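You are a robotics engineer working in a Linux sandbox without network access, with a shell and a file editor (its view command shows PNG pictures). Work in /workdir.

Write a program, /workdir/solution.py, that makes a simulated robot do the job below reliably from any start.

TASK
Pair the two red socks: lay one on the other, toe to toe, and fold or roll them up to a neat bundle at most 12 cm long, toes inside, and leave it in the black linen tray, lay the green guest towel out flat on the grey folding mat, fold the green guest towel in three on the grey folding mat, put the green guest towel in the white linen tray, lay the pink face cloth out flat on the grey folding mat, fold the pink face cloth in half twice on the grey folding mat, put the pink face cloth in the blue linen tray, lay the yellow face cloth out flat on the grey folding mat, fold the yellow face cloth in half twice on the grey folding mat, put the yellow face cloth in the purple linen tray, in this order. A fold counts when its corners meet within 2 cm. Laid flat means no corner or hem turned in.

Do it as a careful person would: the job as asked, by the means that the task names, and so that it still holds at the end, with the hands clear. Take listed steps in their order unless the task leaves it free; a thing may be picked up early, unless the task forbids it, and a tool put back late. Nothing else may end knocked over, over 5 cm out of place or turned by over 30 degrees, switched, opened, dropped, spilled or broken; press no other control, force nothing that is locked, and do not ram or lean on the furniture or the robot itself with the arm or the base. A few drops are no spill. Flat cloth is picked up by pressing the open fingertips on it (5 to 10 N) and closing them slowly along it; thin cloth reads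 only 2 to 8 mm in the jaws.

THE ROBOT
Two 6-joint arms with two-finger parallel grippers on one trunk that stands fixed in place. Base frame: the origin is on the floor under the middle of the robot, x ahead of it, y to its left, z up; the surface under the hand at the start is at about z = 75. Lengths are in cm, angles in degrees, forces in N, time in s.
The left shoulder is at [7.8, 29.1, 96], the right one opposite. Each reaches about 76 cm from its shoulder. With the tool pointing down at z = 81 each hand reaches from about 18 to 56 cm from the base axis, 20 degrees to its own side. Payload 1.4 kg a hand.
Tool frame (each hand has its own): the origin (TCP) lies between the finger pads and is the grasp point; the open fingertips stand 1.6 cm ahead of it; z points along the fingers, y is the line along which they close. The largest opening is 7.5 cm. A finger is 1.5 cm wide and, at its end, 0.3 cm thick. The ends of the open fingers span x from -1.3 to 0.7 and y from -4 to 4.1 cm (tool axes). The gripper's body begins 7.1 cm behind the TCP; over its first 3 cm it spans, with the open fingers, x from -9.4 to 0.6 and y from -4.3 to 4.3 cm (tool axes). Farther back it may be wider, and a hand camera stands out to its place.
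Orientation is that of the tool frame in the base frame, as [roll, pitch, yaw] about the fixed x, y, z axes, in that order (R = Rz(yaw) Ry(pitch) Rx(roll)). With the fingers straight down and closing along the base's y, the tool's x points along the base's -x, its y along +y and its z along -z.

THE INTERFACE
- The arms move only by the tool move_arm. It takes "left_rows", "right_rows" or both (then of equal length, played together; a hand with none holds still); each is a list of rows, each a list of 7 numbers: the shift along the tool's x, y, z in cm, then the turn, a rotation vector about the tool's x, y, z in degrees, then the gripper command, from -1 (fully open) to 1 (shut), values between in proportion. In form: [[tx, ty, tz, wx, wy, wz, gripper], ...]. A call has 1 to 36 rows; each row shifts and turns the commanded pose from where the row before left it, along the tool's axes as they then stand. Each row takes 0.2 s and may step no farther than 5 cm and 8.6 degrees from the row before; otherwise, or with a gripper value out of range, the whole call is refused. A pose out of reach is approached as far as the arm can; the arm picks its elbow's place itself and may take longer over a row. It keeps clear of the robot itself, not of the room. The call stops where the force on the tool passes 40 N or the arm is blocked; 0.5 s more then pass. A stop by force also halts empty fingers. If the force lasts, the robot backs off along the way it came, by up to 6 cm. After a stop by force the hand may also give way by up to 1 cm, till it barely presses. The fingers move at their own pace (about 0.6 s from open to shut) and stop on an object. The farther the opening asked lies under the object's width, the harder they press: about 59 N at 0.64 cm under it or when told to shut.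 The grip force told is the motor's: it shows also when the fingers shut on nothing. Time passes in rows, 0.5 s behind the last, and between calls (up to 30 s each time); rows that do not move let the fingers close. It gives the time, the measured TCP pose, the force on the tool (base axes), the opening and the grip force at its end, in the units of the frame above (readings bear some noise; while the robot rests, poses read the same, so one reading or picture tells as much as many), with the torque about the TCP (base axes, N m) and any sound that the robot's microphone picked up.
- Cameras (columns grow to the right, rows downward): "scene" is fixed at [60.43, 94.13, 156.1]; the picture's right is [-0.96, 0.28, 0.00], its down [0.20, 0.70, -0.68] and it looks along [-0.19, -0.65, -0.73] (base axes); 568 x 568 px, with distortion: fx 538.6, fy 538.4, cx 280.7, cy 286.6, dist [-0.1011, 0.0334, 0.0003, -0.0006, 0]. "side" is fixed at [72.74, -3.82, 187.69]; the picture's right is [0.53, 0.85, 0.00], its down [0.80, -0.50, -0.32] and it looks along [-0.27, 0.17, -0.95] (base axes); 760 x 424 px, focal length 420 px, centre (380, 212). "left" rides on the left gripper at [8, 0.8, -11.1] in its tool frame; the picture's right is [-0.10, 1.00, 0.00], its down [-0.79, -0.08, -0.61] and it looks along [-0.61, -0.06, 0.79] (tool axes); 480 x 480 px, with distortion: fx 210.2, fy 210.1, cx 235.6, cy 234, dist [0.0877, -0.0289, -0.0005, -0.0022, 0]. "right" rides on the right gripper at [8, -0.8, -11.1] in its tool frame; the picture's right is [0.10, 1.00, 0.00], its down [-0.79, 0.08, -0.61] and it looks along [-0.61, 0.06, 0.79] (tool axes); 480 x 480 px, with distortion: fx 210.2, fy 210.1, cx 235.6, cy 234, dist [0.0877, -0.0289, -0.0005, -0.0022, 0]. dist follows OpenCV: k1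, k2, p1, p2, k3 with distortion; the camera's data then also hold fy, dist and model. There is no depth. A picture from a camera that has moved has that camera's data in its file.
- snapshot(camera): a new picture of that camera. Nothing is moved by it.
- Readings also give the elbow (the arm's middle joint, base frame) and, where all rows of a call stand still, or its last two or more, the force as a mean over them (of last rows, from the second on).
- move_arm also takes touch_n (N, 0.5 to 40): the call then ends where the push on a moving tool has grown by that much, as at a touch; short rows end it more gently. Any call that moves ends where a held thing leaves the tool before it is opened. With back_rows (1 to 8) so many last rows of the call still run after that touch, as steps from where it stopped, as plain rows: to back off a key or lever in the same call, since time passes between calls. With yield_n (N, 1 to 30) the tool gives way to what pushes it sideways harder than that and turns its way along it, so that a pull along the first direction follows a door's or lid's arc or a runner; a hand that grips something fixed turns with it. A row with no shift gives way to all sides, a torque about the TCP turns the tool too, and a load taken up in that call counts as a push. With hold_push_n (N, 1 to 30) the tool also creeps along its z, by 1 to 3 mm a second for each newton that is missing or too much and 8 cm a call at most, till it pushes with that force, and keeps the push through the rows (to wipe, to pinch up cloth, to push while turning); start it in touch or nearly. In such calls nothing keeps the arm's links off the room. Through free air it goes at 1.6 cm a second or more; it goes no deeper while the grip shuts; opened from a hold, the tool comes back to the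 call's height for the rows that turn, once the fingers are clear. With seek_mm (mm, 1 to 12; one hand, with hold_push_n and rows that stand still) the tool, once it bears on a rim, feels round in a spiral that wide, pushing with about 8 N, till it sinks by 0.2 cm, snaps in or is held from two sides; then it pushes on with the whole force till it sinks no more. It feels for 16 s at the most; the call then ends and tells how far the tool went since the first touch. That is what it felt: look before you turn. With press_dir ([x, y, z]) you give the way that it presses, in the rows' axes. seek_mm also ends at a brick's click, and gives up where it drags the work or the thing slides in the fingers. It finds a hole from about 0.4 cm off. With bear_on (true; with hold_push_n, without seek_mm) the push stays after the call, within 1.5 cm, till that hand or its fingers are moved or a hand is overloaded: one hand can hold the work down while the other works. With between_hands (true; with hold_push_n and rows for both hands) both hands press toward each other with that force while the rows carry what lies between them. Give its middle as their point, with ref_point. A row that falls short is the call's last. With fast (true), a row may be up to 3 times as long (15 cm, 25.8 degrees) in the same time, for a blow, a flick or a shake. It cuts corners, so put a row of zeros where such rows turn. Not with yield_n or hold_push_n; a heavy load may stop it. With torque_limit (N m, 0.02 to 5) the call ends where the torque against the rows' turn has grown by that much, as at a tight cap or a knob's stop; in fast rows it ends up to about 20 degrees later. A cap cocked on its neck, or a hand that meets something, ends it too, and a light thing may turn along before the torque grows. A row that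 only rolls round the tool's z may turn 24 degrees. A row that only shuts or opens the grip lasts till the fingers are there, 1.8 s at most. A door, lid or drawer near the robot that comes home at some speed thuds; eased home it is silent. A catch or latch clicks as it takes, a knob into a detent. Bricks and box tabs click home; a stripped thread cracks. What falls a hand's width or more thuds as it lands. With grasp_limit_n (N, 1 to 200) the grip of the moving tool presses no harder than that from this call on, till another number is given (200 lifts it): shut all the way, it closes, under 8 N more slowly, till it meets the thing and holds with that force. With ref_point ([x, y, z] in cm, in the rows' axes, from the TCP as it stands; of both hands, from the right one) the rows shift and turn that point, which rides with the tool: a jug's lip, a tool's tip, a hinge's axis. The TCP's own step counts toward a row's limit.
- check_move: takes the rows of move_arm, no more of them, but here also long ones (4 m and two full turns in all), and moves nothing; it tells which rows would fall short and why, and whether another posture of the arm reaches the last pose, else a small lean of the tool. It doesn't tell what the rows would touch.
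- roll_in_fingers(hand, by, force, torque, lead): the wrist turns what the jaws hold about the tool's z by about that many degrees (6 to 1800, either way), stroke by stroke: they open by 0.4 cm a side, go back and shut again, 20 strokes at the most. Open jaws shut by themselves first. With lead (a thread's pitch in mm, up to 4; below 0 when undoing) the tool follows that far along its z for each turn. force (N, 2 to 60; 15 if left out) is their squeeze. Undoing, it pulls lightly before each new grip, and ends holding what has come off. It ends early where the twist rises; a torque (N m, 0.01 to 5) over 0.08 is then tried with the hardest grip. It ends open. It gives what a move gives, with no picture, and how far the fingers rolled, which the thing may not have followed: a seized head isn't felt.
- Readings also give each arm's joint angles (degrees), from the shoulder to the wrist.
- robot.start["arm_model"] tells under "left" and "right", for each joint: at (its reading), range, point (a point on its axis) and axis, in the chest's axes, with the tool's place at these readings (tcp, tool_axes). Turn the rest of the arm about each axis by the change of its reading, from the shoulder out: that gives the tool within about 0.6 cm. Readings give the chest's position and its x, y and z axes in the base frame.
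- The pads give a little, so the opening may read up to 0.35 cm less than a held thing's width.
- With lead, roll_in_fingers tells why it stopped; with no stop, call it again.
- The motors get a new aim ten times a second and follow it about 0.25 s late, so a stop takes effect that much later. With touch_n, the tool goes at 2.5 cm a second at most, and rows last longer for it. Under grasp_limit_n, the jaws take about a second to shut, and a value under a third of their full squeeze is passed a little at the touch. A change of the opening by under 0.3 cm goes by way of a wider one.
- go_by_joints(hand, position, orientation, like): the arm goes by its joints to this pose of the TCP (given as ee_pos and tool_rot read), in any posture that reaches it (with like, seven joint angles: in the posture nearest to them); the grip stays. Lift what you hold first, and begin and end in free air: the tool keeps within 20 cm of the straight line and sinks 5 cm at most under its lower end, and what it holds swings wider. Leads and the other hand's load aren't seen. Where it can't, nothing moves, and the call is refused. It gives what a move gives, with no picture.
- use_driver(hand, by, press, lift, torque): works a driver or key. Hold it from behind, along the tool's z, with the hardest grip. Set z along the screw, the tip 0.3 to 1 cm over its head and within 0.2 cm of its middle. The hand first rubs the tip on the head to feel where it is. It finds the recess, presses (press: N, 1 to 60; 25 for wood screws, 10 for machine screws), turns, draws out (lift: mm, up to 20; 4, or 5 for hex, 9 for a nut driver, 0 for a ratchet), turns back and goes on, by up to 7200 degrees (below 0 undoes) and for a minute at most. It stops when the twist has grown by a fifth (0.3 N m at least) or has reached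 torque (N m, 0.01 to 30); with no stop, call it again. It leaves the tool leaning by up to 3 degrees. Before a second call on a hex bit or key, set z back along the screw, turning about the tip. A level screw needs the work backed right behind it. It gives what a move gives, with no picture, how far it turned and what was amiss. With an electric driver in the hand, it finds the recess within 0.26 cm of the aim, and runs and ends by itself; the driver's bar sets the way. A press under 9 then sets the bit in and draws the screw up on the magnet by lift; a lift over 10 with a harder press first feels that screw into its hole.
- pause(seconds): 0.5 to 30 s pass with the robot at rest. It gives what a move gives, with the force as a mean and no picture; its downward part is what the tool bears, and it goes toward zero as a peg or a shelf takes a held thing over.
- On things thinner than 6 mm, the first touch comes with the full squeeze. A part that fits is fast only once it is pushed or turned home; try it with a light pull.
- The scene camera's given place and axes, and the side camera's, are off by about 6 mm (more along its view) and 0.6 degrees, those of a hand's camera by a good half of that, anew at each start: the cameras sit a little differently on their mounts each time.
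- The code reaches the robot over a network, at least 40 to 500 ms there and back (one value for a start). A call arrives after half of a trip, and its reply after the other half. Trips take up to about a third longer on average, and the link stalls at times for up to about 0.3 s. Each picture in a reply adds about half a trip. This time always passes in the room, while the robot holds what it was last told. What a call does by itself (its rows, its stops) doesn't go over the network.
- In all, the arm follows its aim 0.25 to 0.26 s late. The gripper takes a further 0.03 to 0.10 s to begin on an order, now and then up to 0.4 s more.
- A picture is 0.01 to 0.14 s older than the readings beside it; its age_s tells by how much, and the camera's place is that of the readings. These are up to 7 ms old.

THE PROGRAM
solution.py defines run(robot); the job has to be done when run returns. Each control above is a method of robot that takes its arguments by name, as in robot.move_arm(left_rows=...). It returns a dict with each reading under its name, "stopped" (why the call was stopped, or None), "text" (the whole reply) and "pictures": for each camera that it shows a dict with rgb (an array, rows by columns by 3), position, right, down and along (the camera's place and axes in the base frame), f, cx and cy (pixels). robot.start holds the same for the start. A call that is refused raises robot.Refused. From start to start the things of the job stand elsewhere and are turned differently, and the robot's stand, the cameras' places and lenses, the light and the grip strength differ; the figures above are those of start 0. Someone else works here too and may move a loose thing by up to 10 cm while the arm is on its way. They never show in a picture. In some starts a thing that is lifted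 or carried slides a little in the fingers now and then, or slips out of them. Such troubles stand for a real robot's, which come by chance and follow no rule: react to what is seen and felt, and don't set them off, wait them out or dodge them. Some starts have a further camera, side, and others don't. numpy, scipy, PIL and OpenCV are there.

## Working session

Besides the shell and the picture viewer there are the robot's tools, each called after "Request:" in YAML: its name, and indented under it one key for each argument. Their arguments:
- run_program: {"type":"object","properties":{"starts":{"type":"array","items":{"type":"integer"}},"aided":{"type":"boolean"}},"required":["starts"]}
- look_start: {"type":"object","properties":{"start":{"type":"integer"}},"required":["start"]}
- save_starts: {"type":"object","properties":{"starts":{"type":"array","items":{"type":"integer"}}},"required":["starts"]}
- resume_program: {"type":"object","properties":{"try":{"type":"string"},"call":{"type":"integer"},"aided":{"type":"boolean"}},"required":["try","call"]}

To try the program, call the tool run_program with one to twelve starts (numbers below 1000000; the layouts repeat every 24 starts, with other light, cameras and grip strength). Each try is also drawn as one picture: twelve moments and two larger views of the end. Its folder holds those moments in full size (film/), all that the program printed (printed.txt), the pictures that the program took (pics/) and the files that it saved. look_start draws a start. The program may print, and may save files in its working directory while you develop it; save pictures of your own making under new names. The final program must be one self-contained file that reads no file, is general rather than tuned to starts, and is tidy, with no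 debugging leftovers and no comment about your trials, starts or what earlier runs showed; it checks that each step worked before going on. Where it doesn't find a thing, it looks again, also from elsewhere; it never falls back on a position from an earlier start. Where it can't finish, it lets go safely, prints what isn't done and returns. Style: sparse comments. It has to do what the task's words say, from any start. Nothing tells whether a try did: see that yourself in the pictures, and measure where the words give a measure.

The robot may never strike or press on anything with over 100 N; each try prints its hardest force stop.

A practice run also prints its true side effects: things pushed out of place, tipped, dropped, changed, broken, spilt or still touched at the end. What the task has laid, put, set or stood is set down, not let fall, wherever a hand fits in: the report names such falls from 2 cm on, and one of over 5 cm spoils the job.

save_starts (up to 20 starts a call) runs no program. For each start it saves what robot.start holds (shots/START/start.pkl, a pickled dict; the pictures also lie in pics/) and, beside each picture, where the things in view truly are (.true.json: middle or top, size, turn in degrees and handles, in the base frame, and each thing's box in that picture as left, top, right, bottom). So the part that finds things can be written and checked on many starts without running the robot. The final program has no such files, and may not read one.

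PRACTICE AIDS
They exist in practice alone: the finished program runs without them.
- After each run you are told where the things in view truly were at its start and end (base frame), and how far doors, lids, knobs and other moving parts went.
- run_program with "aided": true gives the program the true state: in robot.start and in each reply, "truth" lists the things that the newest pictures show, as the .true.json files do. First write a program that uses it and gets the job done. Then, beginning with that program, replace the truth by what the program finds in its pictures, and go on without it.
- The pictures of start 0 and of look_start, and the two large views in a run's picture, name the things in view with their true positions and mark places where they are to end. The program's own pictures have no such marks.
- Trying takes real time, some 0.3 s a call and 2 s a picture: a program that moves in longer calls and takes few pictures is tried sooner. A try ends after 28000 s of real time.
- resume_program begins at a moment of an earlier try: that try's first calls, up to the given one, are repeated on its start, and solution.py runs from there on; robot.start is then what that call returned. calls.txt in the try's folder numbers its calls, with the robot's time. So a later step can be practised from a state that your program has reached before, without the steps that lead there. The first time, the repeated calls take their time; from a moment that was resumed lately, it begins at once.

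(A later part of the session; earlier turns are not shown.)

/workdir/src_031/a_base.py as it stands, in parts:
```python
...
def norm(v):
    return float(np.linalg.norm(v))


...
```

```bash
cd /workdir; cat src/g_cloth.py src/i_socks.py src/j_job.py src/x_dev.py
```

```text
# ---------------------------------------------------------------- laying out

CORNER_BITE = 3.0  # from a corner's tip to the inner finger


class Linen:
    def __init__(self, colour, kind, size, tray):
        self.colour, self.name, self.size, self.tray = colour, f"{colour} {kind}", size, tray
        self.diagonal = math.hypot(*size)


class Spreader(Hands):
    """Opens crumpled cloth and lays it flat on the mat."""

    def corner_spot(self, corner, give, **more):
        bite = CORNER_BITE + 0.8 * self.misses(corner.point)
        if any(norm(corner.point - p) < 4 for p in self.stacked) and not self.misses(corner.point):
            # with the outer finger clear of the mat only the top layer is swept up
            more.update(layers=2, dip=-3.0, push=3.0)
        return Spot(corner.point - bite * toward(corner.out), corner.out, give, bite + 0.6, **more)

    def pair_spots(self, left, right):
        """Spots for two corners, with the turn that brings each to point outward when the cloth is laid."""
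        spots, turn = {}, wrap(self.world.x[2] + 90 - heading(left.point - right.point))
        for h, c in zip(HANDS, (left, right)):
            out = wrap(SIDE[h] * (c.out + turn) - 90) + 90
            twist = SIDE[h] * ((125 if out > 60 else -55) - out)
            spots[h] = self.corner_spot(c, 40, ends=self.on_mat(0, 12 * SIDE[h]), turn=turn + twist)
        return spots

    def any_hold(self, outline, bound_for=None):
        """Grips for one hand wherever the piece can be reached."""
        inner = outline.cells[::max(1, len(outline.cells) // 40)]
        spots = [Spot(p, heading(p - outline.centre), 90, 4.5, 2, 0.0) for p in inner[outline.distance(inner) > 1.0]]
        hands = [h for h in HANDS if bound_for is None or norm(bound_for - arm_base(h)) < 62] or HANDS
        plans = [(*self.plan_pinch({h: s}), s.point) for s in spots for h in hands]
        cost, grips, _ = min(plans, key=lambda p: p[0] + 3 * self.misses(p[2]) - norm(p[2] - outline.centre) / 10,
                             default=(BLOCKED, None, None))
        if cost >= BLOCKED:
            raise Failed(f"can't reach the {outline.patch.colour} cloth")
        return grips

    def next_hold(self, linen, outline, expected, spent, pairs):
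        """The grips, for one hand or two, that promise to open the cloth most; `spent` places were just held together."""
        (long, short), options = linen.size, []
        rated = [(c, c.chance(expected) * 0.5 ** self.misses(c.point)) for c in outline.corners()]
        self.robot.oracle(linen, rated, expected)  #DEV
        for i, (a, chance) in enumerate(rated):
            worth = 0.12 * chance + 0.001 * norm(a.point - outline.centre) * 0.5 ** self.misses(a.point)
            options += [(worth, {h: self.corner_spot(a, 60)}) for h in HANDS]
            for b, its_chance in rated[:i * pairs]:
                d = norm(a.point - b.point)
                on_edge = outline.distance(np.linspace(a.point, b.point, 12)).max() < 2.5
                worth = 0.3 if d > long + 1.5 else 1.0 if d > long - 4 and on_edge else 0.45 if d > short + 1.5 else 0.35
                if long > short + 5 and d < short + 1.5:
                    worth = 0.05 if on_edge and d > short - 4 else 0.2
                if all(any(norm(c.point - p) < 4 for p in spent) for c in (a, b)):
                    worth *= 0.3
                if d > 12:
                    options += [(worth * chance * its_chance, self.pair_spots(*pair)) for pair in ((a, b), (b, a))]
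        best = (0.003, None)
        for worth, spots in sorted(options, key=lambda o: -o[0]):
            if worth <= best[0]:
                break
            cost, grips = self.plan_pinch(spots)
            if len(spots) == 2:
                a, b = (spots[h].point for h in HANDS)
                lane = min(norm(p - q) if (p - q) @ (q - base) > 0 else abs(cross(unit(q - base), p - q))
                           for p, q, base in ((a, b, arm_base("right")), (b, a, arm_base("left"))))
                cost += (wrap(heading(a - b) - 90) / 70) ** 2 + BLOCKED * (lane < 8.3)
            if cost < BLOCKED:
                best = max(best, (worth / (1 + 0.08 * cost + (cost / 5) ** 4), grips), key=lambda o: o[0])
        return best[1] or self.any_hold(outline)

    def drape(self, grips, length, lanes=(0, -3, 3), ways=range(0, 360, 15)):
        """Lets cloth hang from one hand and lays it on the mat, trailing. Returns where its two ends should be."""
        (hand, grip), = grips.items()
        best = (1e9,)
        for way, share, x, y in itertools.product(ways, (1.0, 0.85, 0.7), lanes, (-8, -4, 0, 4, 8)):
            half = toward(way) * share * (length - 2) / 2
            ends = self.on_mat(x, y) + np.array([-half, half])
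            own = np.linalg.norm(ends - arm_base(hand), axis=1)
            both = np.linalg.norm(ends[np.argsort(-ends[:, 1])] - [arm_base(h) for h in HANDS], axis=1)
            beyond = np.r_[self.overhang(ends) + 1, own - 55, 24 - own, both - 52, 23 - ends[:, 0], 2 * (5 - self.tray_room(ends))]
            cost = (np.maximum(beyond, 0).sum() + 14 * (1 - share) + 3 * toward(way)[0] ** 2 + abs(x - lanes[0]) / 3
                    + norm(ends[0] - grip.tip[:2]) / 40)
            best = min(best, (cost, way, ends), key=lambda o: o[0])
        _, way, (tail, head) = best
        facing = heading(head - arm_base(hand)) + wrap(way + 90 - heading(head - arm_base(hand)), 180)
        top = at(tail - 2 * toward(way), MAT_Z + length - 1)
        up = spaced([grip.tip, grip.tip + 5 * UP, at(grip.tip + 0.2 * (top - grip.tip), MAT_Z + 18), top])
        down = spaced([top, at(head - 2 * toward(way), MAT_Z + 2.5), at(head, MAT_Z + 1.2)])
        twist = wrap(facing - heading(head - arm_base(hand))) - wrap(grip.yaw - heading(grip.tip[:2] - arm_base(hand)))
        frames = [tool_frame(heading(p[:2] - arm_base(hand)) + wrap(grip.yaw - heading(grip.tip[:2] - arm_base(hand))) + t * twist)
                  for p, t in zip(up, np.linspace(0, 1, len(up)))]
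        self.carry({hand: list(zip(up + down, frames + [tool_frame(facing)] * len(down)))}, 4.5)
        self.let_go(grips)
        return [head + 2 * toward(way), tail]

    def berth(self, span, depth):
        """Where on the mat to set down the middle between two hands that hold the near edge."""
        room = max(0.0, (MAT_SIZE[1] - span) / 2 - 3.7)
        x, y = (5.6 if span > 30 else 5.0) - depth / 2, np.clip(-self.world.x[1], -room, room)
        while y > -room - 1.7 and self.tray_room(self.on_mat(x, y + span / 2)) < (5.3 if span > 30 else 14.5):
            y -= 0.25
        return at(self.on_mat(x, y), MAT_Z + 0.9)

    def abreast(self, grips, middles, spans, shares=1):
        """Paths for two hands, by the points between them, their distance and the share of the turn made."""
        angle = heading(grips["left"].tip - grips["right"].tip)
        turn, (spans, shares) = wrap(self.world.x[2] + 90 - angle), (np.broadcast_to(a, len(middles)) for a in (spans, shares))
        return {h: [(m + at(toward(angle + t * turn), 0) * s * SIDE[h] / 2, grips[h].turned(t))
                    for m, s, t in zip(middles, spans, shares)] for h in HANDS}

    def hoist(self, grips, top, span):
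        """Lifts cloth with both hands till it hangs across the robot's front."""
        start = (grips["left"].tip + grips["right"].tip) / 2
        up = spaced([start, start + 4 * UP, at(start + 0.3 * (top - start), MAT_Z + 16), top], 6)
        self.carry(self.abreast(grips, up, span, np.linspace(0, 1, len(up))), 4.0)

    def spread(self, grips, width, depth):
        """Lifts cloth by two corners, draws it taut and lays it down trailing. Returns where those corners lie."""
        span, behind = norm(grips["left"].tip - grips["right"].tip) - 1.0, at(toward(self.world.x[2]), 0)
        top = self.berth(max(span, width - 4), depth) + behind * (depth + 0.5) + UP * (depth - 0.5)
        self.hoist(grips, top, span)
        if self.holding(HANDS):
            self.carry(self.abreast(grips, [top] * 3, np.linspace(span, math.hypot(width, depth) - 2, 4)[1:]), 1.0, touch_n=5.0)
            span = norm(self.tip("left") - self.tip("right")) - 0.8
        self.robot.say("taut", span, self.gap("left"), self.gap("right"))  #DEV
        span = min(span, MAT_SIZE[1] - 6.5)
        end = self.berth(max(span, width - 4), depth)
        self.carry(self.abreast(grips, [top] + spaced([top, end + 3 * behind + 1.5 * UP, end], 6), span))
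        held = [self.tip(h)[:2] + toward(self.world.x[2] + 125 * SIDE[h]) * 2 for h in HANDS if self.holding([h])]
        self.let_go(HANDS, 2.4, {h: toward(self.world.x[2] + 145 * SIDE[h]) * self.robot.vary("comb", 2.6) for h in HANDS})
        return held

    def clear_mat(self):
        """Moves aside other linen that has strayed onto the mat. False if there is none."""
        for patch in self.other_cloth:
            for piece in patch.outlines(30):
                if (self.overhang(piece.cells) < 0.3).sum() * patch.cell ** 2 > 6:
                    piece = self.survey(patch.colour, piece.pts)[0]
                    place = min((self.on_mat(*p) for p in ((0, -34), (27, -20), (27, 6))), key=lambda p: norm(p - piece.centre))
                    grips = self.any_hold(piece, place)
                    self.robot.say("clear", patch.colour, piece.centre, place)  #DEV
                    if self.pinch(piece, grips):
                        (h, grip), = grips.items()
                        way = spaced([grip.tip, grip.tip + 24 * UP, at(place, MAT_Z + 24), at(place, MAT_Z + 5)])
                        self.carry({h: [(p, grip.turned(0)) for p in way]})
                        self.let_go(grips)
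                    return True
        return False

    def lies_flat(self, linen, outline, slack):
        quad = outline.quad()
        self.robot.note("flat", linen, outline)  #DEV
        return (outline.misfit(quad) < 0.98 + slack and off_square(quad, linen.size) < 1.5 + 2 * slack
                and self.overhang(quad).max() < 1.5)

    def lay_out(self, linen, afresh):
        """Brings the linen flat onto the mat, `afresh` even if it seems to lie so, and returns its outline."""
        expected, spent, two_handed, folded = self.stacked * afresh, [], 0, afresh
        around = self.world.mat(shrink=3) if afresh else None
        for turn in range(50):
            outline = self.survey(linen.colour, around)[0]
            around = outline.pts
            if turn % 4 < 2 and self.overhang(outline.centre) < 0 and self.clear_mat():
                continue
            if not afresh and self.lies_flat(linen, outline, np.interp(turn, (6, 24), (0, 0.5))):
                return outline
            self.robot.fresh()  #DEV
            self.stacked = expected if afresh or folded and outline.area < 0.62 * np.prod(linen.size) else []
            grips = self.next_hold(linen, outline, expected, spent, two_handed < 4 + 4 * (outline.area > 0.88 * np.prod(linen.size)))
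            self.robot.say("hold", *[x for h, g in grips.items() for x in (h, g.spot.point, g.out, g.spot.turn)])  #DEV
            if self.pinch(outline, grips):
                two_handed, afresh, around = (two_handed + 1) * (len(grips) == 2), False, self.world.mat(shrink=3)
                expected = self.spread(grips, *linen.size) if two_handed else self.drape(grips, linen.diagonal)
                spent = expected if two_handed else []
                if self.stacked and not two_handed:
                    expected = expected[:1]
        raise Failed(f"the {linen.name} won't lie flat")
# ---------------------------------------------------------------- socks

SOCK_AREA, SOCK_LENGTH = 182.0, 31.0
SOCK_BITE = 2.0


def flat_sock(outline, most):
    """The piece as a sock, if it is as long as one and covers at most `most` times as much."""
    if not 0.75 < outline.area / SOCK_AREA < most or outline.length() < 0.8 * SOCK_LENGTH:
        return None
    sock = Sock(outline)
    return sock if abs(sock.length - SOCK_LENGTH) < 2.5 else None


class Valet(Folder):
    """Pairs the socks, too."""

    def end_spot(self, end, way, bite, lip, layers=1, dip=4.0, **more):
        bite += 0.6 * self.misses(end)
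        return Spot(end - bite * way, heading(way), 25, bite + lip, layers, dip, **more), bite

    def plan_stack(self, top, low):
        """Cost and grips for laying one sock on the other by toe and cuff."""
        spots = []
        for end, way, goal, goal_way, bite, past in ((top.cuff, top.leg, low.cuff, low.leg, SOCK_BITE, 0.9),
                                                     (top.toe, top.foot, low.toe, low.foot, SOCK_BITE + 0.4, 1.5)):
            spot, bite = self.end_spot(end, way, bite, 1.2, turn=wrap(heading(goal_way) - heading(way)))
            spot.ends = goal - (bite - past) * goal_way
            spots.append(spot)
        plans = []
        for hands in (HANDS, HANDS[::-1]):
            cost, grips = self.plan_pinch(dict(zip(hands, spots)))
            cost += self.route({h: [(at(g.ends, MAT_Z + 1.2), g.turned(1))] for h, g in grips.items()})[0]
            plans.append((cost + abs(spots[0].turn) / 20, grips, top, low))
        return cheapest(plans)

    def stack(self, socks):
        """Lifts one sock by its ends and trails it onto the other, heel first. False if that can't be done."""
        cost, grips, top, low = min((self.plan_stack(*pair) for pair in (socks, socks[::-1])),
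                                    key=lambda plan: plan[0] + norm(plan[3].bend - self.on_mat(-6, 0)) / 3)
        self.robot.say("stack", cost, top.bend, low.bend)  #DEV
        if cost >= BLOCKED:
            return False
        if self.pinch(top.outline, grips):
            heel = at(low.bend - sum(g.ends for g in grips.values()) / 2, 0)
            sag, heel, paths = norm(heel), unit(heel), {}
            for h, g in grips.items():
                end = at(g.ends, MAT_Z + 1.2)
                stops = [g.tip, g.tip + heel * 2 + UP * (sag + 5), end + heel * (sag + 3) + UP * (sag + 4), end + heel * 1.5 + UP * 0.8]
                paths[h] = [(p, g.turned(min(1, k / 5))) for k, p in enumerate(
                    [p for a, b in zip(stops, stops[1:]) for p in np.linspace(a, b, 4)[1:]] + [end])]
            self.carry(paths, 3.0)
            self.let_go(grips)
        return True

    def straighten(self, outline, lane):
        """Takes a sock, or a tangle of both, by one end and lays it across the mat, toe to the right."""
        P, plans = outline.pts, []
        for p in (P[i] for i in np.unravel_index(spatial.distance.cdist(P, P).argmax(), (len(P),) * 2)):
            way = unit(p - outline.cells[np.linalg.norm(outline.cells - p, axis=1) < 6].mean(0))
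            spot = self.end_spot(p, way, 3.0, 1.0)[0]
            plans += [self.plan_pinch({h: spot}) for h in HANDS if self.misses(p) < 2]
        cost, grips = cheapest(plans + [(BLOCKED, None)])
        grips = grips if cost < BLOCKED else self.any_hold(outline)
        if self.pinch(outline, grips):
            self.drape(grips, SOCK_LENGTH, (lane,), (90, 270))

    def fold_socks(self, outline, plan, height):
        """One fold of the pair; the outline after it."""
        for _ in range(3):
            cost, grips = self.plan_over([plan(outline)])
            done = cost < BLOCKED and self.turn_over(outline, grips, height, 0.38)
            before, outline = outline, self.survey("red", outline.pts, CLOTH_Z + 0.8)[0]
            self.robot.socks("fold", outline)  #DEV
            if done and outline.length() < 0.75 * before.length():
                return outline
            if abs(outline.length() - before.length()) > 2.5:
                break
        raise Upset("the socks won't fold")

    def bundle(self, pair):
        """Folds the feet onto the legs, then the heels over the toes. Returns the outline."""
        def feet(outline):
            sock = Sock(outline)
            spot, bite = self.end_spot(sock.toe, sock.foot, 3.6, 1.2, 2, self.robot.vary("toedip", 7.0, 13.0), least=0.4)
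            inner = perp(sock.leg) * np.sign(cross(sock.leg, sock.foot))
            spot.ends = sock.bend + sock.leg * (norm(sock.toe - sock.bend) - bite - self.robot.vary("short", 2.3, 3.3)) + self.robot.vary("inner", 0.3, 1.0) * inner
            spot.turn = wrap(heading(sock.leg) - heading(-sock.foot))
            return spot

        def heels(outline):
            rel = outline.cells - outline.centre
            along = (rel @ pair.leg)[np.abs(cross(pair.leg, rel)) < 1]
            spot, _ = self.end_spot(outline.centre + pair.leg * along.min(), -pair.leg, 3.0, 1.6, 4, self.robot.vary("heeldip", 12.0, 18.0), least=0.5)
            spot.ends = outline.centre + pair.leg * (along.max() - self.robot.vary("cover", 0.8, 2.0))
            return spot

        outline = self.fold_socks(self.fold_socks(pair.outline, feet, 1.5), heels, 2.6)
        if outline.length() > 11.8 + self.slack:
            raise Upset("the bundle is too long")
        return outline

    def plan_bundle(self, outline, along, tray):
        """Cost and grips across the bundle's whole width, by a hand that leans as it has to at the tray."""
        plans, leans = [], vec(0, 7, 14, 21, 27, 32, 37)
        for h in HANDS:
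            way = tray.centre - arm_base(h)
            ends = tray.centre - unit(way) * np.clip(norm(way) - 63, 0, 2.0)
            cost, chosen = self.choose({h: (np.array([at(ends, MAT_Z + 1.2)] * len(leans)), tool_frame(heading(way), leans), leans / 20)})
            spot = Spot(outline.centre - perp(along) * 3.75, heading(perp(along)), 12, 7.5, 1.3, 0.0,
                        lean=(leans[chosen[h]], 7), push=self.robot.vary("bpush", 2.0, 4.0), squeeze=self.robot.vary("squeeze", 3.0, 5.0))
            own, grips = self.plan_pinch({h: spot})
            grips[h].ends, bearing = ends, heading(outline.centre - arm_base(h))
            spot.turn = heading(way) - bearing - wrap(grips[h].yaw - bearing) + grips[h].out - spot.out
            plans.append((own + cost / 2, grips))
        return cheapest(plans)

    def stow_bundle(self, outline, along):
        """Carries the bundle level and shut, and sets it down in the black tray."""
        tray = self.find_tray("black")
        for _ in range(3):
            cost, grips = self.plan_bundle(outline, along, tray)
            self.robot.say("bundle", cost, *[x for h, g in grips.items() for x in (h, g.yaw, g.spot.lean[0], math.degrees(math.acos(-g.axes[2, 2])), g.spot.turn)])  #DEV
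            if self.pinch(outline, grips, hover=6):
                break
            outline = self.survey("red", outline.pts, CLOTH_Z + 1.0)[0]
            if outline.length() > 11.8 + self.slack:
                raise Upset("the bundle has come open")
        else:
            raise Upset("can't get hold of the bundle")
        (h, grip), = grips.items()
        ends, over = grip.ends - tray.centre, spaced([grip.tip, grip.tip + UP * 10, at(grip.ends, MAT_Z + 11)])
        self.carry({h: [(p, grip.spun(t)) for p, t in zip(over, np.linspace(0, 1, len(over)))]})
        self.moved_tray(h, tray)
        self.robot.socks("held", outline)  #DEV
        self.carry({h: [(at(tray.centre + ends, MAT_Z + z), grip.spun(1)) for z in (11, 6, self.robot.vary("down", 0.6, 1.1))]}, 2.5)
        self.robot.say("in", self.tip(h), self.force(h), self.gap(h), math.degrees(math.acos(-self.pose(h)[1][2, 2]))); self.robot.extra_look(grips); self.robot.socks("laid", outline)  #DEV
        self.let_go(grips, 7.5, rise=7.0)
        outline = self.survey("red", tray.corners(), CLOTH_Z + 1.2)[0]
        self.robot.extra_look((), "scene"); self.robot.socks("stowed", outline)  #DEV
        if outline.length() > 14.5 + self.slack or tray.beyond(outline.pts).max() > 1.5 + self.slack:
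            raise Upset("the bundle isn't neatly in its tray")

    def do_socks(self):
        around, self.slack, afresh = self.world.mat(shrink=2), self.robot.vary("sockslack", 0.0), False
        for _ in range(16):
            pieces = self.survey("red", around)[:2]
            self.robot.socks("look", pieces[0])  #DEV
            socks = [None if afresh else flat_sock(piece, 1.2 if len(pieces) == 2 else 1.45) for piece in pieces]
            around, afresh = np.concatenate([self.world.mat(shrink=2)] + [piece.pts for piece in pieces]), False
            try:
                if len(pieces) == 1 and socks[0]:
                    return self.stow_bundle(self.bundle(socks[0]), socks[0].leg)
                if not (len(pieces) == 2 and all(socks) and self.stack(socks)):
                    k = socks.index(None) if None in socks else int(np.argmax([piece.centre[0] for piece in pieces]))
                    rest = pieces[k - 1].centre - self.on_mat(0, 0)
                    self.straighten(pieces[k], -3 if len(pieces) == 1 else -7 if rest[0] > 0 else 9)
                elif not self.missed:
                    around = min(pieces, key=lambda piece: norm(piece.centre - self.tip("left")[:2] / 2 - self.tip("right")[:2] / 2)).pts
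            except Upset as upset:
                self.robot.say("UPSET", upset)  #DEV
                self.stand_down()
                self.slack, afresh, around = self.slack + 0.3, True, None
        raise Failed("the red socks won't make a neat bundle")
# ---------------------------------------------------------------- the job

LINENS = (Linen("green", "guest towel", (39.3, 25.2), "white"), Linen("pink", "face cloth", (24.5, 24.5), "blue"),
          Linen("yellow", "face cloth", (24.5, 24.5), "purple"))


def run(robot):
    valet = Valet(robot)
    steps = [("pairing the red socks and leaving them in the black tray", valet.do_socks)]
    steps += [(f"folding the {linen.name} and putting it in the {linen.tray} tray", functools.partial(valet.do_linen, linen))
              for linen in LINENS]
    try:
        valet.get_bearings()
        while steps:
            steps[0][1]()
            steps.pop(0)
    except (Failed, Upset, robot.Refused) as trouble:
        print(f"Stopped: {trouble}. Not done: {'; '.join(name for name, _ in steps)}.")
    valet.stand_down()
def run(robot):
    tap=Tap(robot,CAP); f=Valet(tap); tap.rig=f; tap.use_oracle=ORACLE; tap.P.update(FIXED)
    try:
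        f.get_bearings()
        tap.say('trays',*[x for t in f.found_trays() for x in (t.colour,t.centre,tap.tray_error(t))])
        for name,job in [('socks',f.do_socks)]*(1+(tap.no in TWICE))+[(L.name,functools.partial(f.do_linen,L)) for L in (LINENS[:1]*ROUNDS if tap.no in TOWEL else LINENS[1:]*ROUNDS)]:
            try: tap.say('JOB',name); job(); tap.say('DONE',name)
            except Exception: tap.say('FAILED',traceback.format_exc()[-600:]); f.stand_down()
        f.stand_down(); tap.say('END')
    except (Exception,TimeUp): tap.say('ABORT',traceback.format_exc()[-300:])
CAP=3900; ORACLE=3.0; FIXED=dict(extra=1,corners=1,sockslack=2.5,peek=1,rehearse=2); TOWEL=(122,125,128,130); ROUNDS=5; TWICE=(121,124,126,132)
```

```bash
cd /workdir; cat src/dev.py; cat build.sh mkx.sh; cat src/x_t.py src/x_res.py src/x_base.py
```

```text
import os, pickle, time, json, traceback
class TimeUp(BaseException): pass
TRAYNAME={'black':'linen sock','white':'linen towel','blue':'linen pink','purple':'linen yellow'}
def plain(v):
    if isinstance(v,np.ndarray): return np.round(v,2).tolist()
    if isinstance(v,(np.floating,float)): return round(float(v),3)
    if isinstance(v,(np.integer,np.bool_)): return v.item()
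    if isinstance(v,dict): return {k:plain(x) for k,x in v.items()}
    if isinstance(v,(list,tuple)): return [plain(x) for x in v]
    return v
def fold_error(stage,C,quad):
    """oracle: how far corners that should meet are apart"""
    C=C[:,:2]; D=np.linalg.norm(C[:,None]-C,axis=-1)
    if stage=='half': return min(max(D[0,1],D[2,3]),max(D[1,2],D[0,3]))
    if stage=='quarter': return D.max()
    if stage=='third': return np.linalg.norm(quad[:,None]-C,axis=-1).min(1).max()
    pairs=[(0,1),(2,3)] if D[0,1]+D[2,3]<D[1,2]+D[0,3] and abs(D[0,1]-25)<4 else [(1,2),(3,0)]
    d=np.sort(np.linalg.norm(C[:,None]-quad,axis=-1).min(1)); return max(d[1],abs(d[2]-13),abs(d[3]-13))
class Tap:
    """dev only: records every call"""
    def __init__(self, robot, cap=1e9):
        self.r=robot; self.start=robot.start; self.Refused=robot.Refused; self.t0=time.time(); self.time=robot.start.get('time_s',0); self.cap=cap
        self.f=open('log.pkl','wb'); self.out=open('say.txt','w'); self.n=0; self.P={}; self.V={}; self.plan={}
        self.no=int(os.getcwd().split('start')[-1].split('_')[0]); self.T={}; self.take(robot.start); self.k=0; self.rng=np.random.default_rng(self.no+int(self.t0)%1000*1000)
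        self.use_oracle=False
    def take(self,r):
        k=0
        for t in r.get('truth',[]):
            n=t['name']
            if n=='red sock': n+=str(k); k+=1
            self.T[n]=t
    def __getattr__(self, name):
        def call(**kw):
            if time.time()-self.t0>self.cap: raise TimeUp()
            r=getattr(self.r,name)(**kw); self.n+=1
            self.take(r)
            if 'time_s' in r: self.time=r['time_s']
            pickle.dump((name,kw,{k:v for k,v in r.items() if k!='pictures'},time.time()-self.t0),self.f); self.f.flush()
            if name=='move_arm':
                w=[l for l in r['text'].split('\n') if not l.startswith(('time_s','left_','right_','chest','left joints allow','right joints allow','stops so far')) and 'changed by as much' not in l]
                if w: self.say('   !',' | '.join(w).replace(', approached as far as the arm can','')[:200])
            return r
        return call
    def say(self,*a):
        f=lambda x:np.round(x,2 if np.size(x)==1 else 1).tolist() if isinstance(x,(np.ndarray,float,np.floating)) else x
        print('[#%d %.0f/%.0f]'%(self.n,self.time,time.time()-self.t0),*[str(f(x)).replace(', ',',') for x in a],file=self.out,flush=True)
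    def off(self):
        return at(self.rig.world.x[:2]-np.array(self.T['grey folding mat']['top'][:2]),0)
    def true(self,name,key='own_corners'):
        return np.array(self.T[name][key])+self.off() if name in self.T and 'grey folding mat' in self.T else None
    def tray_error(self,tray):
        t=self.true(TRAYNAME[tray.colour],'top')
        return None if t is None else tray.centre-t[:2]
    def keep(self,tag,views,found=(),**more):
        self.k+=1; os.makedirs('v',exist_ok=True)
        vs=[]
        for view in views:
            d={k:v for k,v in view.__dict__.items() if k not in('ch','free')}; d['free']=np.packbits(view.free>0.5); d['cast']=self.rig.world.cast.get(view.name); vs.append(d)
        pickle.dump(dict(views=vs,mat=self.rig.world.x[:3].copy(),T=dict(self.T),n=self.n,pts=[o.pts for o in found],z=found[0].patch.z if found else 75.7,**more),open('v/%03d_%s.pkl'%(self.k,tag),'wb'))
    def extra_look(self,hands,cam=None):
        if self.P.get('extra'):
            for h in ([cam] if cam else hands): self.keep('extra',[self.rig.look(h,own=False)])
    def vary(self,name,*options,names=None):
        if name in self.P: return self.P[name]
        if name not in self.V:
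            i=self.rng.integers(len(options)); self.V[name]=(i,names[i] if names else options[i])
        return options[self.V[name][0]]
    def fresh(self,*names):
        self.V={k:v for k,v in self.V.items() if names and k not in names}
    def result(self,**kw):
        kw.update(k=self.k,no=self.no,n=self.n,t=self.time,V={k:v[1] for k,v in self.V.items()})
        print(json.dumps(plain(kw)),file=open('res.jsonl','a'))
    def oracle(self,linen,rated,known):
        C=self.true(linen.name)
        if C is None: return self.say('   cand',[round(p,2) for c,p in rated if p>0.15])
        pickle.dump((self.k,linen.colour,known),open('known.pkl','ab'))
        d=[np.linalg.norm(C[:,:2]-c.point,axis=1).min() for c,_ in rated]
        self.say('   cand',[(round(p,2),round(float(x),1)) for (c,p),x in zip(rated,d) if p>0.15 or x<2])
    def pinched(self,grips):
        f=self.rig; self.say('shut',*[x for h in grips for x in (f.tip(h),f.force(h),f.gap(h),f.now[h+'_gripper_force'])])
        for h,g in grips.items():
            self.result(what='pinch',hand=h,gap=f.gap(h),tip=g.tip,point=g.spot.point,out=g.out,opening=g.spot.opening,dip=g.spot.dip,layers=g.spot.layers,force=f.force(h),height=g.spot.height,over=g.spot.over,lean=math.degrees(math.acos(min(1,-g.axes[2,2]))))
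    def planned(self,stage,linen,outline,cost,grips,way):
        self.say('PLAN',stage,cost,list(grips or ()),way,{k:v[1] for k,v in self.V.items()})
        self.plan=dict(colour=linen.colour,q0=outline.quad(),C0=self.true(linen.name),way=way,cost=cost,k0=self.k,grips={h:(g.spot.point,g.spot.ends,g.out) for h,g in (grips or {}).items()})
    def note(self,stage,linen,outline,verdict=None,**more):
        q=outline.quad(); C=self.true(linen.name); err=None; t=self.T.get(linen.name,{})
        if C is not None and stage not in('flat','again'):
            err=fold_error({'stowed':'third' if linen.colour=='green' else 'quarter'}.get(stage,stage.split('_')[-1]),C,q)
        self.say('NOTE',stage,verdict,sides(q),'misfit',outline.misfit(q),'off',off_square(q,more.get('size',linen.size)),'err',err,t.get('lies_open'),t.get('top_z'),C)
        tray=self.rig.trays[linen.tray]
        self.result(what=stage,name=linen.name,C=C,quad=q,misfit=outline.misfit(q),err=err,verdict=verdict,open=t.get('lies_open'),top=t.get('top_z'),
                    tray=(tray.centre,tray.yaw),F=self.true(linen.name,'corners'),**(self.plan if stage!='flat' else {}),**more)
        if self.use_oracle and err is not None: return err<self.use_oracle+1.8*(linen.colour=='green') or stage=='stowed'
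        return verdict
    def own(self,colour):
        return self.true({'green':'green guest towel','pink':'pink face cloth','yellow':'yellow face cloth'}.get(colour,'x'))
    def drifted(self,outline,grips,shifts):
        C,C0=self.own(outline.patch.colour),self.plan.get('C0')
        if C is None or C0 is None: return
        for h,g in grips.items():
            i=np.linalg.norm(C0[:,:2]-g.spot.mark,axis=1).argmin(); d=(C-C0)[i,:2]-g.spot.haul
            self.say('drift true',h,d,'seen',shifts.get(h)); self.result(what='drift',true=d,seen=shifts.get(h),haul=g.spot.haul,way=self.plan['way'],hand=h,outline=C0[i,:2]-g.spot.mark)
    def ended(self,outline,grips):
        self.result(what='ended',C=self.own(outline.patch.colour),tips={h:self.rig.tip(h) for h in grips},gaps={h:self.rig.gap(h) for h in grips},colour=outline.patch.colour)
    def corner_looks(self,outline,ways):
        if not self.P.get('corners'): return
        q=outline.quad()
        for way in ways:
            k=corner_facing(q,way); v=self.rig.view_over(rectangle(q[k]+3*unit(q.mean(0)-q[k]),0,(3,3)),(90,93,87))
            self.keep('corner',[v],[outline],quad=q,corner=k)
    def track(self,tag,h):
        C=self.own(self.plan.get('colour'))
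        if C is None: return
        self.say('TRACK',tag,'spread %.1f'%np.linalg.norm(C[:,None]-C,axis=-1).max(),C-self.rig.tip(h) if tag!='stowed' else C-at(C.mean(0),75.4))
        self.result(what='track',tag=tag,C=C,tip=self.rig.tip(h),colour=self.plan['colour'])
    def peek(self,h,grip):
        self.keep('peek',[self.rig.look(h,own=False)],point=grip.spot.point,out=grip.out,opening=grip.spot.opening,tip=self.rig.tip(h),colour=self.plan['colour']); self.track('peek',h)
    def open_corner(self,outline):
        C=self.own(outline.patch.colour); return unit(C[:,:2].mean(0)-outline.centre) if C is not None else vec(1,0)
    def rehearse(self,linen,outline,size,layers,handles):
        f=self.rig
        def pick():
            self.fresh()
            return handles if layers==3 or self.rng.random()<0.7 else ((handles[1][0],0.0),)+handles[2:]
        for _ in range(self.P.get('rehearse',0)):
            q=outline.quad(); k=sides(q).argmax(); t=Tray('x',(16,16) if layers==4 else (30,17)); t.centre=q.mean(0); t.yaw=heading(q[(k+1)%4]-q[k])
            hs=pick()[:1]; cost,grips,way,hang=f.plan_stow(q,hs,layers,t); self.V['side']=(0,int(hs[0][0] is not handles[0][0]))
            self.planned('rehearse',linen,outline,cost,grips,toward(way))
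            if cost>=BLOCKED: break
            if f.pinch(outline,grips):
                f.stacked=[]; self.track('shut',*grips); f.moved_tray=lambda *a:0.0
                try: f.lay_in(grips,t,way,hang,layers)
                finally: del f.moved_tray
                outline=f.inspect(linen,outline.pts,size,layers,'mat_quarter' if layers==4 else 'mat_third')
                if layers==4: self.corner_looks(outline,[self.open_corner(outline)])
            else: outline=f.inspect(linen,outline.pts,size,layers,'again')
        return outline,pick()
    def socks(self,stage,outline):
        T=None
        if 'red sock1' in self.T: T=np.array([np.r_[self.true('red sock%d'%k),[self.true('red sock%d'%k,'neck')]] for k in (0,1)])
        self.say('SOCKS',stage,outline.area,outline.length(),None if T is None else np.linalg.norm(T[0]-T[1],axis=1))
        self.result(what='sock'+stage,T=T,area=outline.area,length=outline.length(),centre=outline.centre,F=[self.true('red sock%d'%k,'corners') for k in (0,1)] if T is not None else None)
#!/bin/bash
cd /workdir/src; out=/workdir/solution.py; : > $out
for f in "$@"; do cat $f.py >> $out; printf '\n\n' >> $out; done
python3 -c "import ast;ast.parse(open('$out').read())"
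#!/bin/bash
cd /workdir; python3 - <<'P'
import glob,zlib,base64,os
open('src/x_states.py','w').write('STATES=%r\n'%{int(os.path.basename(f)[:-4]):base64.b64encode(zlib.compress(open(f,'rb').read())).decode() for f in glob.glob('states/*.pkl')})
P
./build.sh a_base b_view c_world d_rig e_see f_hands g_cloth h_fold i_socks j_job dev x_states x_base ${1:-x_t}
OPT={28:dict(pdip=-3.0),}
def trial(f,tap):
    run=int(os.getcwd().split('/')[-1][:3]); tap.use_oracle=6; tap.P.update(corners=0,extra=0); tap.P.update(OPT[run]); f.L=LINENS[2]; P=tap.P; tap.cap=700
    size=np.divide(f.L.size,2); o=f.inspect(f.L,rectangle(vec(29,-12),0,(13,13)),size,4,'again'); tap.plan['colour']='yellow'
    q=o.quad(); c=q[corner_facing(q,toward(135))]; out=unit(c-q.mean(0))
    spot=Spot(c-out*3.6,heading(out),30,4.2,4,P['pdip']-3,push=3.0)
    cost,grips=cheapest([f.plan_pinch({h:spot}) for h in HANDS])
    ok=f.pinch(o,grips); tap.track('shut',*grips)
    if ok: f.drape(grips,f.L.diagonal)
    f.lay_out(f.L,True)
import time,numpy as np
from scipy.spatial.transform import Rotation
def run(robot):
    r=robot.start; h=min(('left','right'),key=lambda h:r[h+'_ee_pos'][2]); g=1-2*r[h+'_finger_gap']/7.5
    R=Rotation.from_euler('xyz',r[h+'_tool_rot'],degrees=True).as_matrix()
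    def mv(tag,rows,**k):
        t=time.time(); s=robot.move_arm(**{h+'_rows':[[*map(float,R.T@np.array(d,float)),0,0,0,float(x)] for d,x in rows]},**k)
        T=[np.round(t['own_corners'][0],0).tolist() for t in s.get('truth',[]) if t['name']=='red sock']
        print(tag,'t%.1f real%.0f'%(s['time_s'],time.time()-t),s[h+'_ee_pos'],s[h+'_contact_force'],s[h+'_finger_gap'],s[h+'_gripper_force'],(s['stopped'] or '')[:60],T)
    Z=(0,0,0)
    mv('pinch',[(Z,g)]*3+[(Z,(g+1)/2),(Z,1),(Z,1)],hold_push_n=PUSH,grasp_limit_n=SQ)
    mv('lift',[((0.5,1,2),1)]*5)
    robot.snapshot(camera=h)
    mv('on',[((1,2,-1.5),1)]*5)
    mv('open',[(Z,0.2),((0,0,1),0.2),((0,0,2),0.2),((0,0,2),0.2)])
    mv('wait',[((0,0,1),0.2)]*4)
    mv('wait',[((0,0,1),0.2)]*4)
    robot.snapshot(camera=h)
PUSH=7.0; SQ=10.0
import base64, zlib
class Exp(Valet):
    def restore(self):
        s=pickle.loads(zlib.decompress(base64.b64decode(STATES[self.robot.no]))); w=self.world
        w.x=np.array(s['x']); w.info=np.frombuffer(s['info'],np.float32).reshape(45,45).astype(float); w.cast={k:np.array(v) for k,v in s['cast'].items()}; w.fixed=s['fixed']
        w.info+=1e-3*np.eye(45)
        for c,(p,y) in s['trays'].items(): self.trays[c].centre,self.trays[c].yaw=None if p is None else np.array(p),y
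        self.looks={h:3 for h in HANDS}; self.slack=0.5
    def C(self): return self.robot.true(self.L.name)
    def peek(self,tag,cams):
        for c in cams: self.robot.keep(tag,[self.look(c,**({'own':False} if c in HANDS else {}))])
        self.robot.say('PEEK',tag,self.C(),*[x for h in cams if h in HANDS for x in (h,self.tip(h),self.gap(h),self.force(h))])
    def see(self,tag,around=None,layers=1):
        o=self.survey(self.L.colour,self.world.mat(shrink=4) if around is None else around,CLOTH_Z+0.25*(layers-1))[0]
        self.robot.say('SEE',tag,self.C(),sides(o.quad()),self.robot.T[self.L.name].get('top_z')); return o
def run(robot):
    tap=Tap(robot,1500); f=Exp(tap); tap.rig=f; f.restore(); f.L=LINENS[tap.no%3]
    try: trial(f,tap)
    except (Exception,TimeUp): tap.say('ABORT',traceback.format_exc()[-500:])
```

```bash
cd /workdir; ls runs | sed 's/_start.*//' | uniq -c | tr '\n' ' '; cat > /tmp/stows.py <<'E'
import json,glob,sys,numpy as np
for f in sorted(glob.glob('/workdir/runs/0*/res.jsonl')):
    prev=None
    for l in open(f):
        r=json.loads(l)
        if r['what'] in('quarter','mat_quarter','stowed','again') and 'face' in r.get('name','') and r.get('C'):
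            C=np.array(r['C'])[:,:2]; e=np.linalg.norm(C[:,None]-C,axis=-1).max()
            if r['what'] in('stowed','mat_quarter') and r.get('C0'):
                C0=np.array(r['C0'])[:,:2]; e0=np.linalg.norm(C0[:,None]-C0,axis=-1).max()
                print(f.split('/')[-2],r['what'],r['name'][:4],'%.1f -> %.1f'%(e0,e),r['V'])
E
python3 /tmp/stows.py; sed -n 1,40p src_029/h_fold.py | head -30; grep -n "arcs\|arc" src_029/h_fold.py src_029/i_socks.py
```

```text
      1 003       6 004      12 005       2 006      12 007       2 008      12 009       1 010       1 011      12 012       1 013       1 014       1 015       1 016       1 017       1 018       1 019       1 020       1 021       1 022       1 023       1 024       1 025       1 026       1 027       1 028      12 030      12 031 009_start50 stowed yell 1.9 -> 5.6 {'by': 'spine', 'bite': 2.4, 'lip': 1.6, 'dip': 2.0, 'drag': 1.0}
009_start50 stowed yell 1.9 -> 3.7 {'by': 'spine', 'bite': 2.4, 'lip': 1.0, 'dip': 5.0, 'drag': 1.0}
009_start50 stowed yell 1.1 -> 4.3 {'by': 'spine', 'bite': 2.4, 'lip': 1.0, 'dip': 2.0, 'drag': 1.0}
009_start52 stowed pink 3.1 -> 25.5 {'by': 'open', 'bite': 2.4, 'lip': 1.6, 'dip': 2.0, 'drag': 1.0}
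009_start52 stowed pink 2.8 -> 3.1 {'by': 'spine', 'bite': 2.4, 'lip': 1.0, 'dip': 5.0, 'drag': 1.0}
009_start52 stowed yell 3.3 -> 13.0 {'by': 'crease', 'bite': 2.4, 'lip': 1.6, 'dip': 5.0, 'drag': 0.0}
009_start52 stowed yell 2.7 -> 20.9 {'by': 'crease', 'bite': 1.9, 'lip': 1.0, 'dip': 2.0, 'drag': 0.0}
009_start53 stowed yell 3.8 -> 3.9 {'by': 'crease', 'bite': 2.4, 'lip': 1.0, 'dip': 5.0, 'drag': 1.0}
009_start53 stowed pink 2.1 -> 10.6 {'by': 'open', 'bite': 2.4, 'lip': 1.6, 'dip': 5.0, 'drag': 1.0}
009_start53 stowed pink 1.5 -> 2.3 {'by': 'spine', 'bite': 1.9, 'lip': 1.0, 'dip': 2.0, 'drag': 1.0}
009_start53 stowed pink 3.1 -> 5.6 {'by': 'crease', 'bite': 2.4, 'lip': 1.0, 'dip': 5.0, 'drag': 0.0}
009_start57 stowed pink 2.9 -> 20.7 {'by': 'crease', 'bite': 1.9, 'lip': 1.0, 'dip': 5.0, 'drag': 1.0}
009_start57 stowed pink 2.5 -> 13.0 {'by': 'spine', 'bite': 1.9, 'lip': 1.0, 'dip': 5.0, 'drag': 0.0}
009_start57 stowed pink 2.5 -> 4.3 {'by': 'spine', 'bite': 2.4, 'lip': 1.6, 'dip': 5.0, 'drag': 1.0}
009_start58 stowed pink 3.4 -> 4.5 {'by': 'crease', 'bite': 1.9, 'lip': 1.6, 'dip': 2.0, 'drag': 0.0}
009_start59 stowed yell 3.5 -> 2.2 {'by': 'spine', 'bite': 1.9, 'lip': 1.6, 'dip': 5.0, 'drag': 1.0}
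009_start67 stowed pink 2.8 -> 29.9 {'by': 'open', 'bite': 1.9, 'lip': 1.6, 'dip': 5.0, 'drag': 0.0}
009_start67 stowed pink 3.5 -> 3.9 {'by': 'spine', 'bite': 1.9, 'lip': 1.0, 'dip': 5.0, 'drag': 1.0}
009_start67 stowed yell 3.6 -> 7.4 {'by': 'crease', 'bite': 1.9, 'lip': 1.6, 'dip': 5.0, 'drag': 0.0}
009_start67 stowed yell 3.6 -> 14.1 {'by': 'open', 'bite': 1.9, 'lip': 1.0, 'dip': 5.0, 'drag': 1.0}
009_start67 stowed yell 2.5 -> 4.9 {'by': 'spine', 'bite': 2.4, 'lip': 1.0, 'dip': 2.0, 'drag': 0.0}
012_start43 stowed pink 4.0 -> 5.3 {'by': 'knot', 'bite': 0.75, 'lip': 0.6, 'dip': 9.0, 'anchor': 1.0, 'push': 4.0, 'squeeze': 8.0, 'drag': 1.5, 'peel': 0.3, 'tilt': 0, 'open': 2.0}
012_start62 stowed yell 4.3 -> 5.9 {'by': 'knot', 'bite': 0.4, 'lip': 1.1, 'dip': 5.0, 'anchor': 0.0, 'push': 4.0, 'squeeze': 14.0, 'drag': 0.0, 'peel': 0.3, 'tilt': 30, 'open': 2.0}
012_start62 stowed yell 3.2 -> 3.7 {'by': 'spine', 'bite': 0.75, 'lip': 0.6, 'dip': 14.0, 'anchor': 0.6, 'push': 4.0, 'squeeze': 14.0, 'drag': 1.5, 'peel': 0.3, 'tilt': 0, 'open': 2.0}
012_start62 stowed yell 4.3 -> 4.5 {'by': 'mid', 'bite': 0.75, 'lip': 0.6, 'dip': 14.0, 'anchor': 1.3, 'push': 4.0, 'squeeze': 8.0, 'drag': 0.0, 'peel': 0.85, 'tilt': 0, 'open': 2.0}
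012_start74 stowed yell 3.7 -> 3.4 {'by': 'any', 'bite': 0.75, 'lip': 0.6, 'dip': 9.0, 'anchor': 1.0, 'push': 7.0, 'squeeze': 8.0, 'drag': 0.0, 'peel': 0.3, 'tilt': 30, 'open': 3.5}
012_start74 stowed yell 3.4 -> 4.0 {'by': 'mid', 'bite': 0.75, 'lip': 0.6, 'dip': 9.0, 'anchor': 1.3, 'push': 4.0, 'squeeze': 8.0, 'drag': 1.5, 'peel': 0.85, 'tilt': 30, 'open': 3.5}
012_start74 stowed yell 4.1 -> 6.6 {'by': 'any', 'bite': 0.4, 'lip': 1.1, 'dip': 14.0, 'anchor': 1.0, 'push': 4.0, 'squeeze': 14.0, 'drag': 0.0, 'peel': 0.85, 'tilt': 30, 'open': 3.5}
012_start76 stowed pink 3.7 -> 3.1 {'by': 'spine', 'bite': 0.4, 'lip': 1.1, 'dip': 14.0, 'anchor': 0.0, 'push': 7.0, 'squeeze': 8.0, 'drag': 1.5, 'peel': 0.3, 'tilt': 0, 'open': 3.5}
012_start76 stowed pink 4.0 -> 16.7 {'by': 'any', 'bite': 0.75, 'lip': 1.1, 'dip': 14.0, 'anchor': 0.0, 'push': 4.0, 'squeeze': 14.0, 'drag': 1.5, 'peel': 0.85, 'tilt': 30, 'open': 3.5}
012_start77 stowed yell 4.1 -> 4.8 {'by': 'spine', 'bite': 0.4, 'lip': 0.6, 'dip': 9.0, 'anchor': 1.3, 'push': 7.0, 'squeeze': 8.0, 'drag': 0.0, 'peel': 0.3, 'tilt': 30, 'open': 2.0}
012_start77 stowed yell 3.7 -> 7.1 {'by': 'near', 'bite': 0.4, 'lip': 1.1, 'dip': 14.0, 'anchor': 1.0, 'push': 4.0, 'squeeze': 14.0, 'drag': 0.0, 'peel': 0.3, 'tilt': 30, 'open': 3.5}
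012_start77 stowed yell 5.6 -> 9.3 {'by': 'spine', 'bite': 0.75, 'lip': 1.1, 'dip': 5.0, 'anchor': 1.3, 'push': 4.0, 'squeeze': 14.0, 'drag': 0.0, 'peel': 0.85, 'tilt': 30, 'open': 2.0}
012_start77 stowed yell 3.6 -> 17.5 {'by': 'corner', 'bite': 0.4, 'lip': 0.6, 'dip': 9.0, 'anchor': 0.0, 'push': 4.0, 'squeeze': 8.0, 'drag': 0.0, 'peel': 0.3, 'tilt': 0, 'open': 3.5}
020_start74 stowed yell 2.6 -> 2.7 {'cbite': 4.6, 'sdip': 8.0, 'ahead': 0.0, 'by': 'any', 'push': 4.0, 'squeeze': 9.0, 'drag': 0.5, 'peel': 0.6, 'tilt': 0, 'open': 2.5, 'leave': 0.0}
021_start74 stowed yell 2.5 -> 6.2 {'cbite': 4.6, 'sdip': 8.0, 'by': 'any', 'push': 4.0, 'squeeze': 9.0, 'drag': 0.5, 'peel': 0.6, 'tilt': 0, 'open': 2.5, 'leave': 0.0}
022_start74 stowed yell 2.6 -> 7.3 {'sbite': 3.5, 'sdip': 8.0, 'push': 4.0, 'squeeze': 9.0, 'drag': 0.5, 'peel': 0.6, 'tilt': 0, 'open': 2.5, 'leave': 0.0}
023_start74 stowed yell 2.1 -> 22.6 {'cbite': 5.0, 'sdip': 9.0, 'squeeze': 9.0, 'drag': 0.5, 'peel': 0.6, 'tilt': 0, 'leave': 0.0}
024_start74 stowed yell 2.2 -> 1.6 {'cbite': 5.0, 'sdip': 9.0, 'by': 'any', 'squeeze': 9.0, 'drag': 0.5, 'peel': 0.6, 'tilt': 0, 'leave': 0.0}
025_start74 stowed yell 2.2 -> 2.1 {'lip': 1.0, 'sgap': 6.0, 'spush': 3.0, 'squeeze': 9.0, 'drag': 0.5, 'peel': 0.6, 'leave': 0.0}
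030_start100 stowed pink 1.9 -> 8.6 {'sbite': 4.6, 'ahead': 0.3, 'spush': 3.0, 'drag': 0.5, 'peel': 0.6, 'tilt': 20, 'open': 3.5}
030_start100 stowed pink 1.9 -> 8.2 {'sbite': 4.0, 'ahead': 0.3, 'spush': 3.0, 'drag': 0.5, 'peel': 0.6, 'tilt': 20, 'open': 3.5}
030_start104 stowed pink 1.6 -> 6.7 {'sbite': 4.6, 'ahead': 0.3, 'spush': 3.0, 'drag': 0.5, 'peel': 0.6, 'tilt': 20, 'open': 2.0}
030_start109 stowed pink 2.0 -> 18.4 {'sbite': 4.0, 'ahead': 0.3, 'spush': 3.0, 'drag': 0.5, 'peel': 0.6, 'tilt': 20, 'open': 2.0}
030_start113 stowed pink 1.8 -> 14.1 {'sbite': 4.6, 'ahead': 0.3, 'spush': 3.0, 'drag': 0.5, 'peel': 0.6, 'tilt': 20, 'open': 3.5}
030_start113 stowed pink 1.9 -> 2.5 {'sbite': 4.6, 'ahead': 0.3, 'spush': 3.0, 'drag': 0.5, 'peel': 0.6, 'tilt': 20, 'open': 2.0}
030_start115 stowed pink 1.7 -> 11.0 {'sbite': 4.6, 'ahead': 0.3, 'spush': 3.0, 'drag': 0.5, 'peel': 0.6, 'tilt': 20, 'open': 2.0}
030_start118 stowed pink 1.6 -> 14.8 {'sbite': 4.0, 'ahead': 0.3, 'spush': 3.0, 'drag': 0.5, 'peel': 0.6, 'tilt': 20, 'open': 2.0}
030_start118 stowed yell 1.8 -> 3.6 {'sbite': 4.0, 'ahead': 0.3, 'spush': 3.0, 'drag': 0.5, 'peel': 0.6, 'tilt': 20, 'open': 3.5}
030_start96 stowed pink 2.0 -> 7.6 {'sbite': 4.0, 'ahead': 0.3, 'spush': 3.0, 'drag': 0.5, 'peel': 0.6, 'tilt': 20, 'open': 2.0}
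030_start99 stowed pink 1.9 -> 1.8 {'sbite': 4.6, 'ahead': 0.3, 'spush': 3.0, 'drag': 0.5, 'peel': 0.6, 'tilt': 20, 'open': 3.5}
030_start99 stowed yell 2.0 -> 10.9 {'sbite': 4.0, 'ahead': 0.3, 'spush': 3.0, 'drag': 0.5, 'peel': 0.6, 'tilt': 20, 'open': 2.0}
# ---------------------------------------------------------------- folding and putting away

BITE = 2.6  # from the cloth's edge to the inner finger
LAYER = 0.55
SKEWS = (10, 30, 45, 60, 75)  # how far from square to the edge the fingers may close on a corner
HAUL_Z, HAUL_SLACK = 12.0, 4.9  # a towel hauled at this height trails by that much


def arcs(grips, height, arc, count=9):
    """For each grip the way over to where it ends, `height` above the mat."""
    paths = {}
    for h, g in grips.items():
        start = g.tip + at(g.spot.haul, 0)
        way = at(g.ends, MAT_Z + height) - start
        paths[h] = [(start + way * (1 - math.cos(t)) / 2 + UP * arc * norm(way) / 2 * math.sin(t), g.turned(t / math.pi))
                    for t in np.linspace(0, math.pi, count + 1)[1:]]
        if norm(g.spot.haul):
            lifts = [(g.tip + UP * 7 + at(unit(way) * 2.5, 0), 0), (start + UP * HAUL_Z + at(unit(way) * HAUL_SLACK, 0), 0),
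                     (start + UP * 7.5 + at(unit(way) * 3.2, 0), 0.15)]
            paths[h][:count // 3 - 1] = [(p, g.turned(t)) for p, t in lifts]
    return paths


def corner_facing(quad, way):
    return int((quad @ way).argmax())


class Folder(Spreader):
    """Folds linen and lays it into its tray."""

src_029/h_fold.py:9:def arcs(grips, height, arc, count=9):
src_029/h_fold.py:15:        paths[h] = [(start + way * (1 - math.cos(t)) / 2 + UP * arc * norm(way) / 2 * math.sin(t), g.turned(t / math.pi))
src_029/h_fold.py:36:            plans.append((cost if cost >= BLOCKED else cost + self.route(arcs(grips, 1.2, 0.6, 3))[0], grips))
src_029/h_fold.py:82:    def turn_over(self, outline, grips, height, arc):
src_029/h_fold.py:85:        paths = arcs(grips, height, arc)
```

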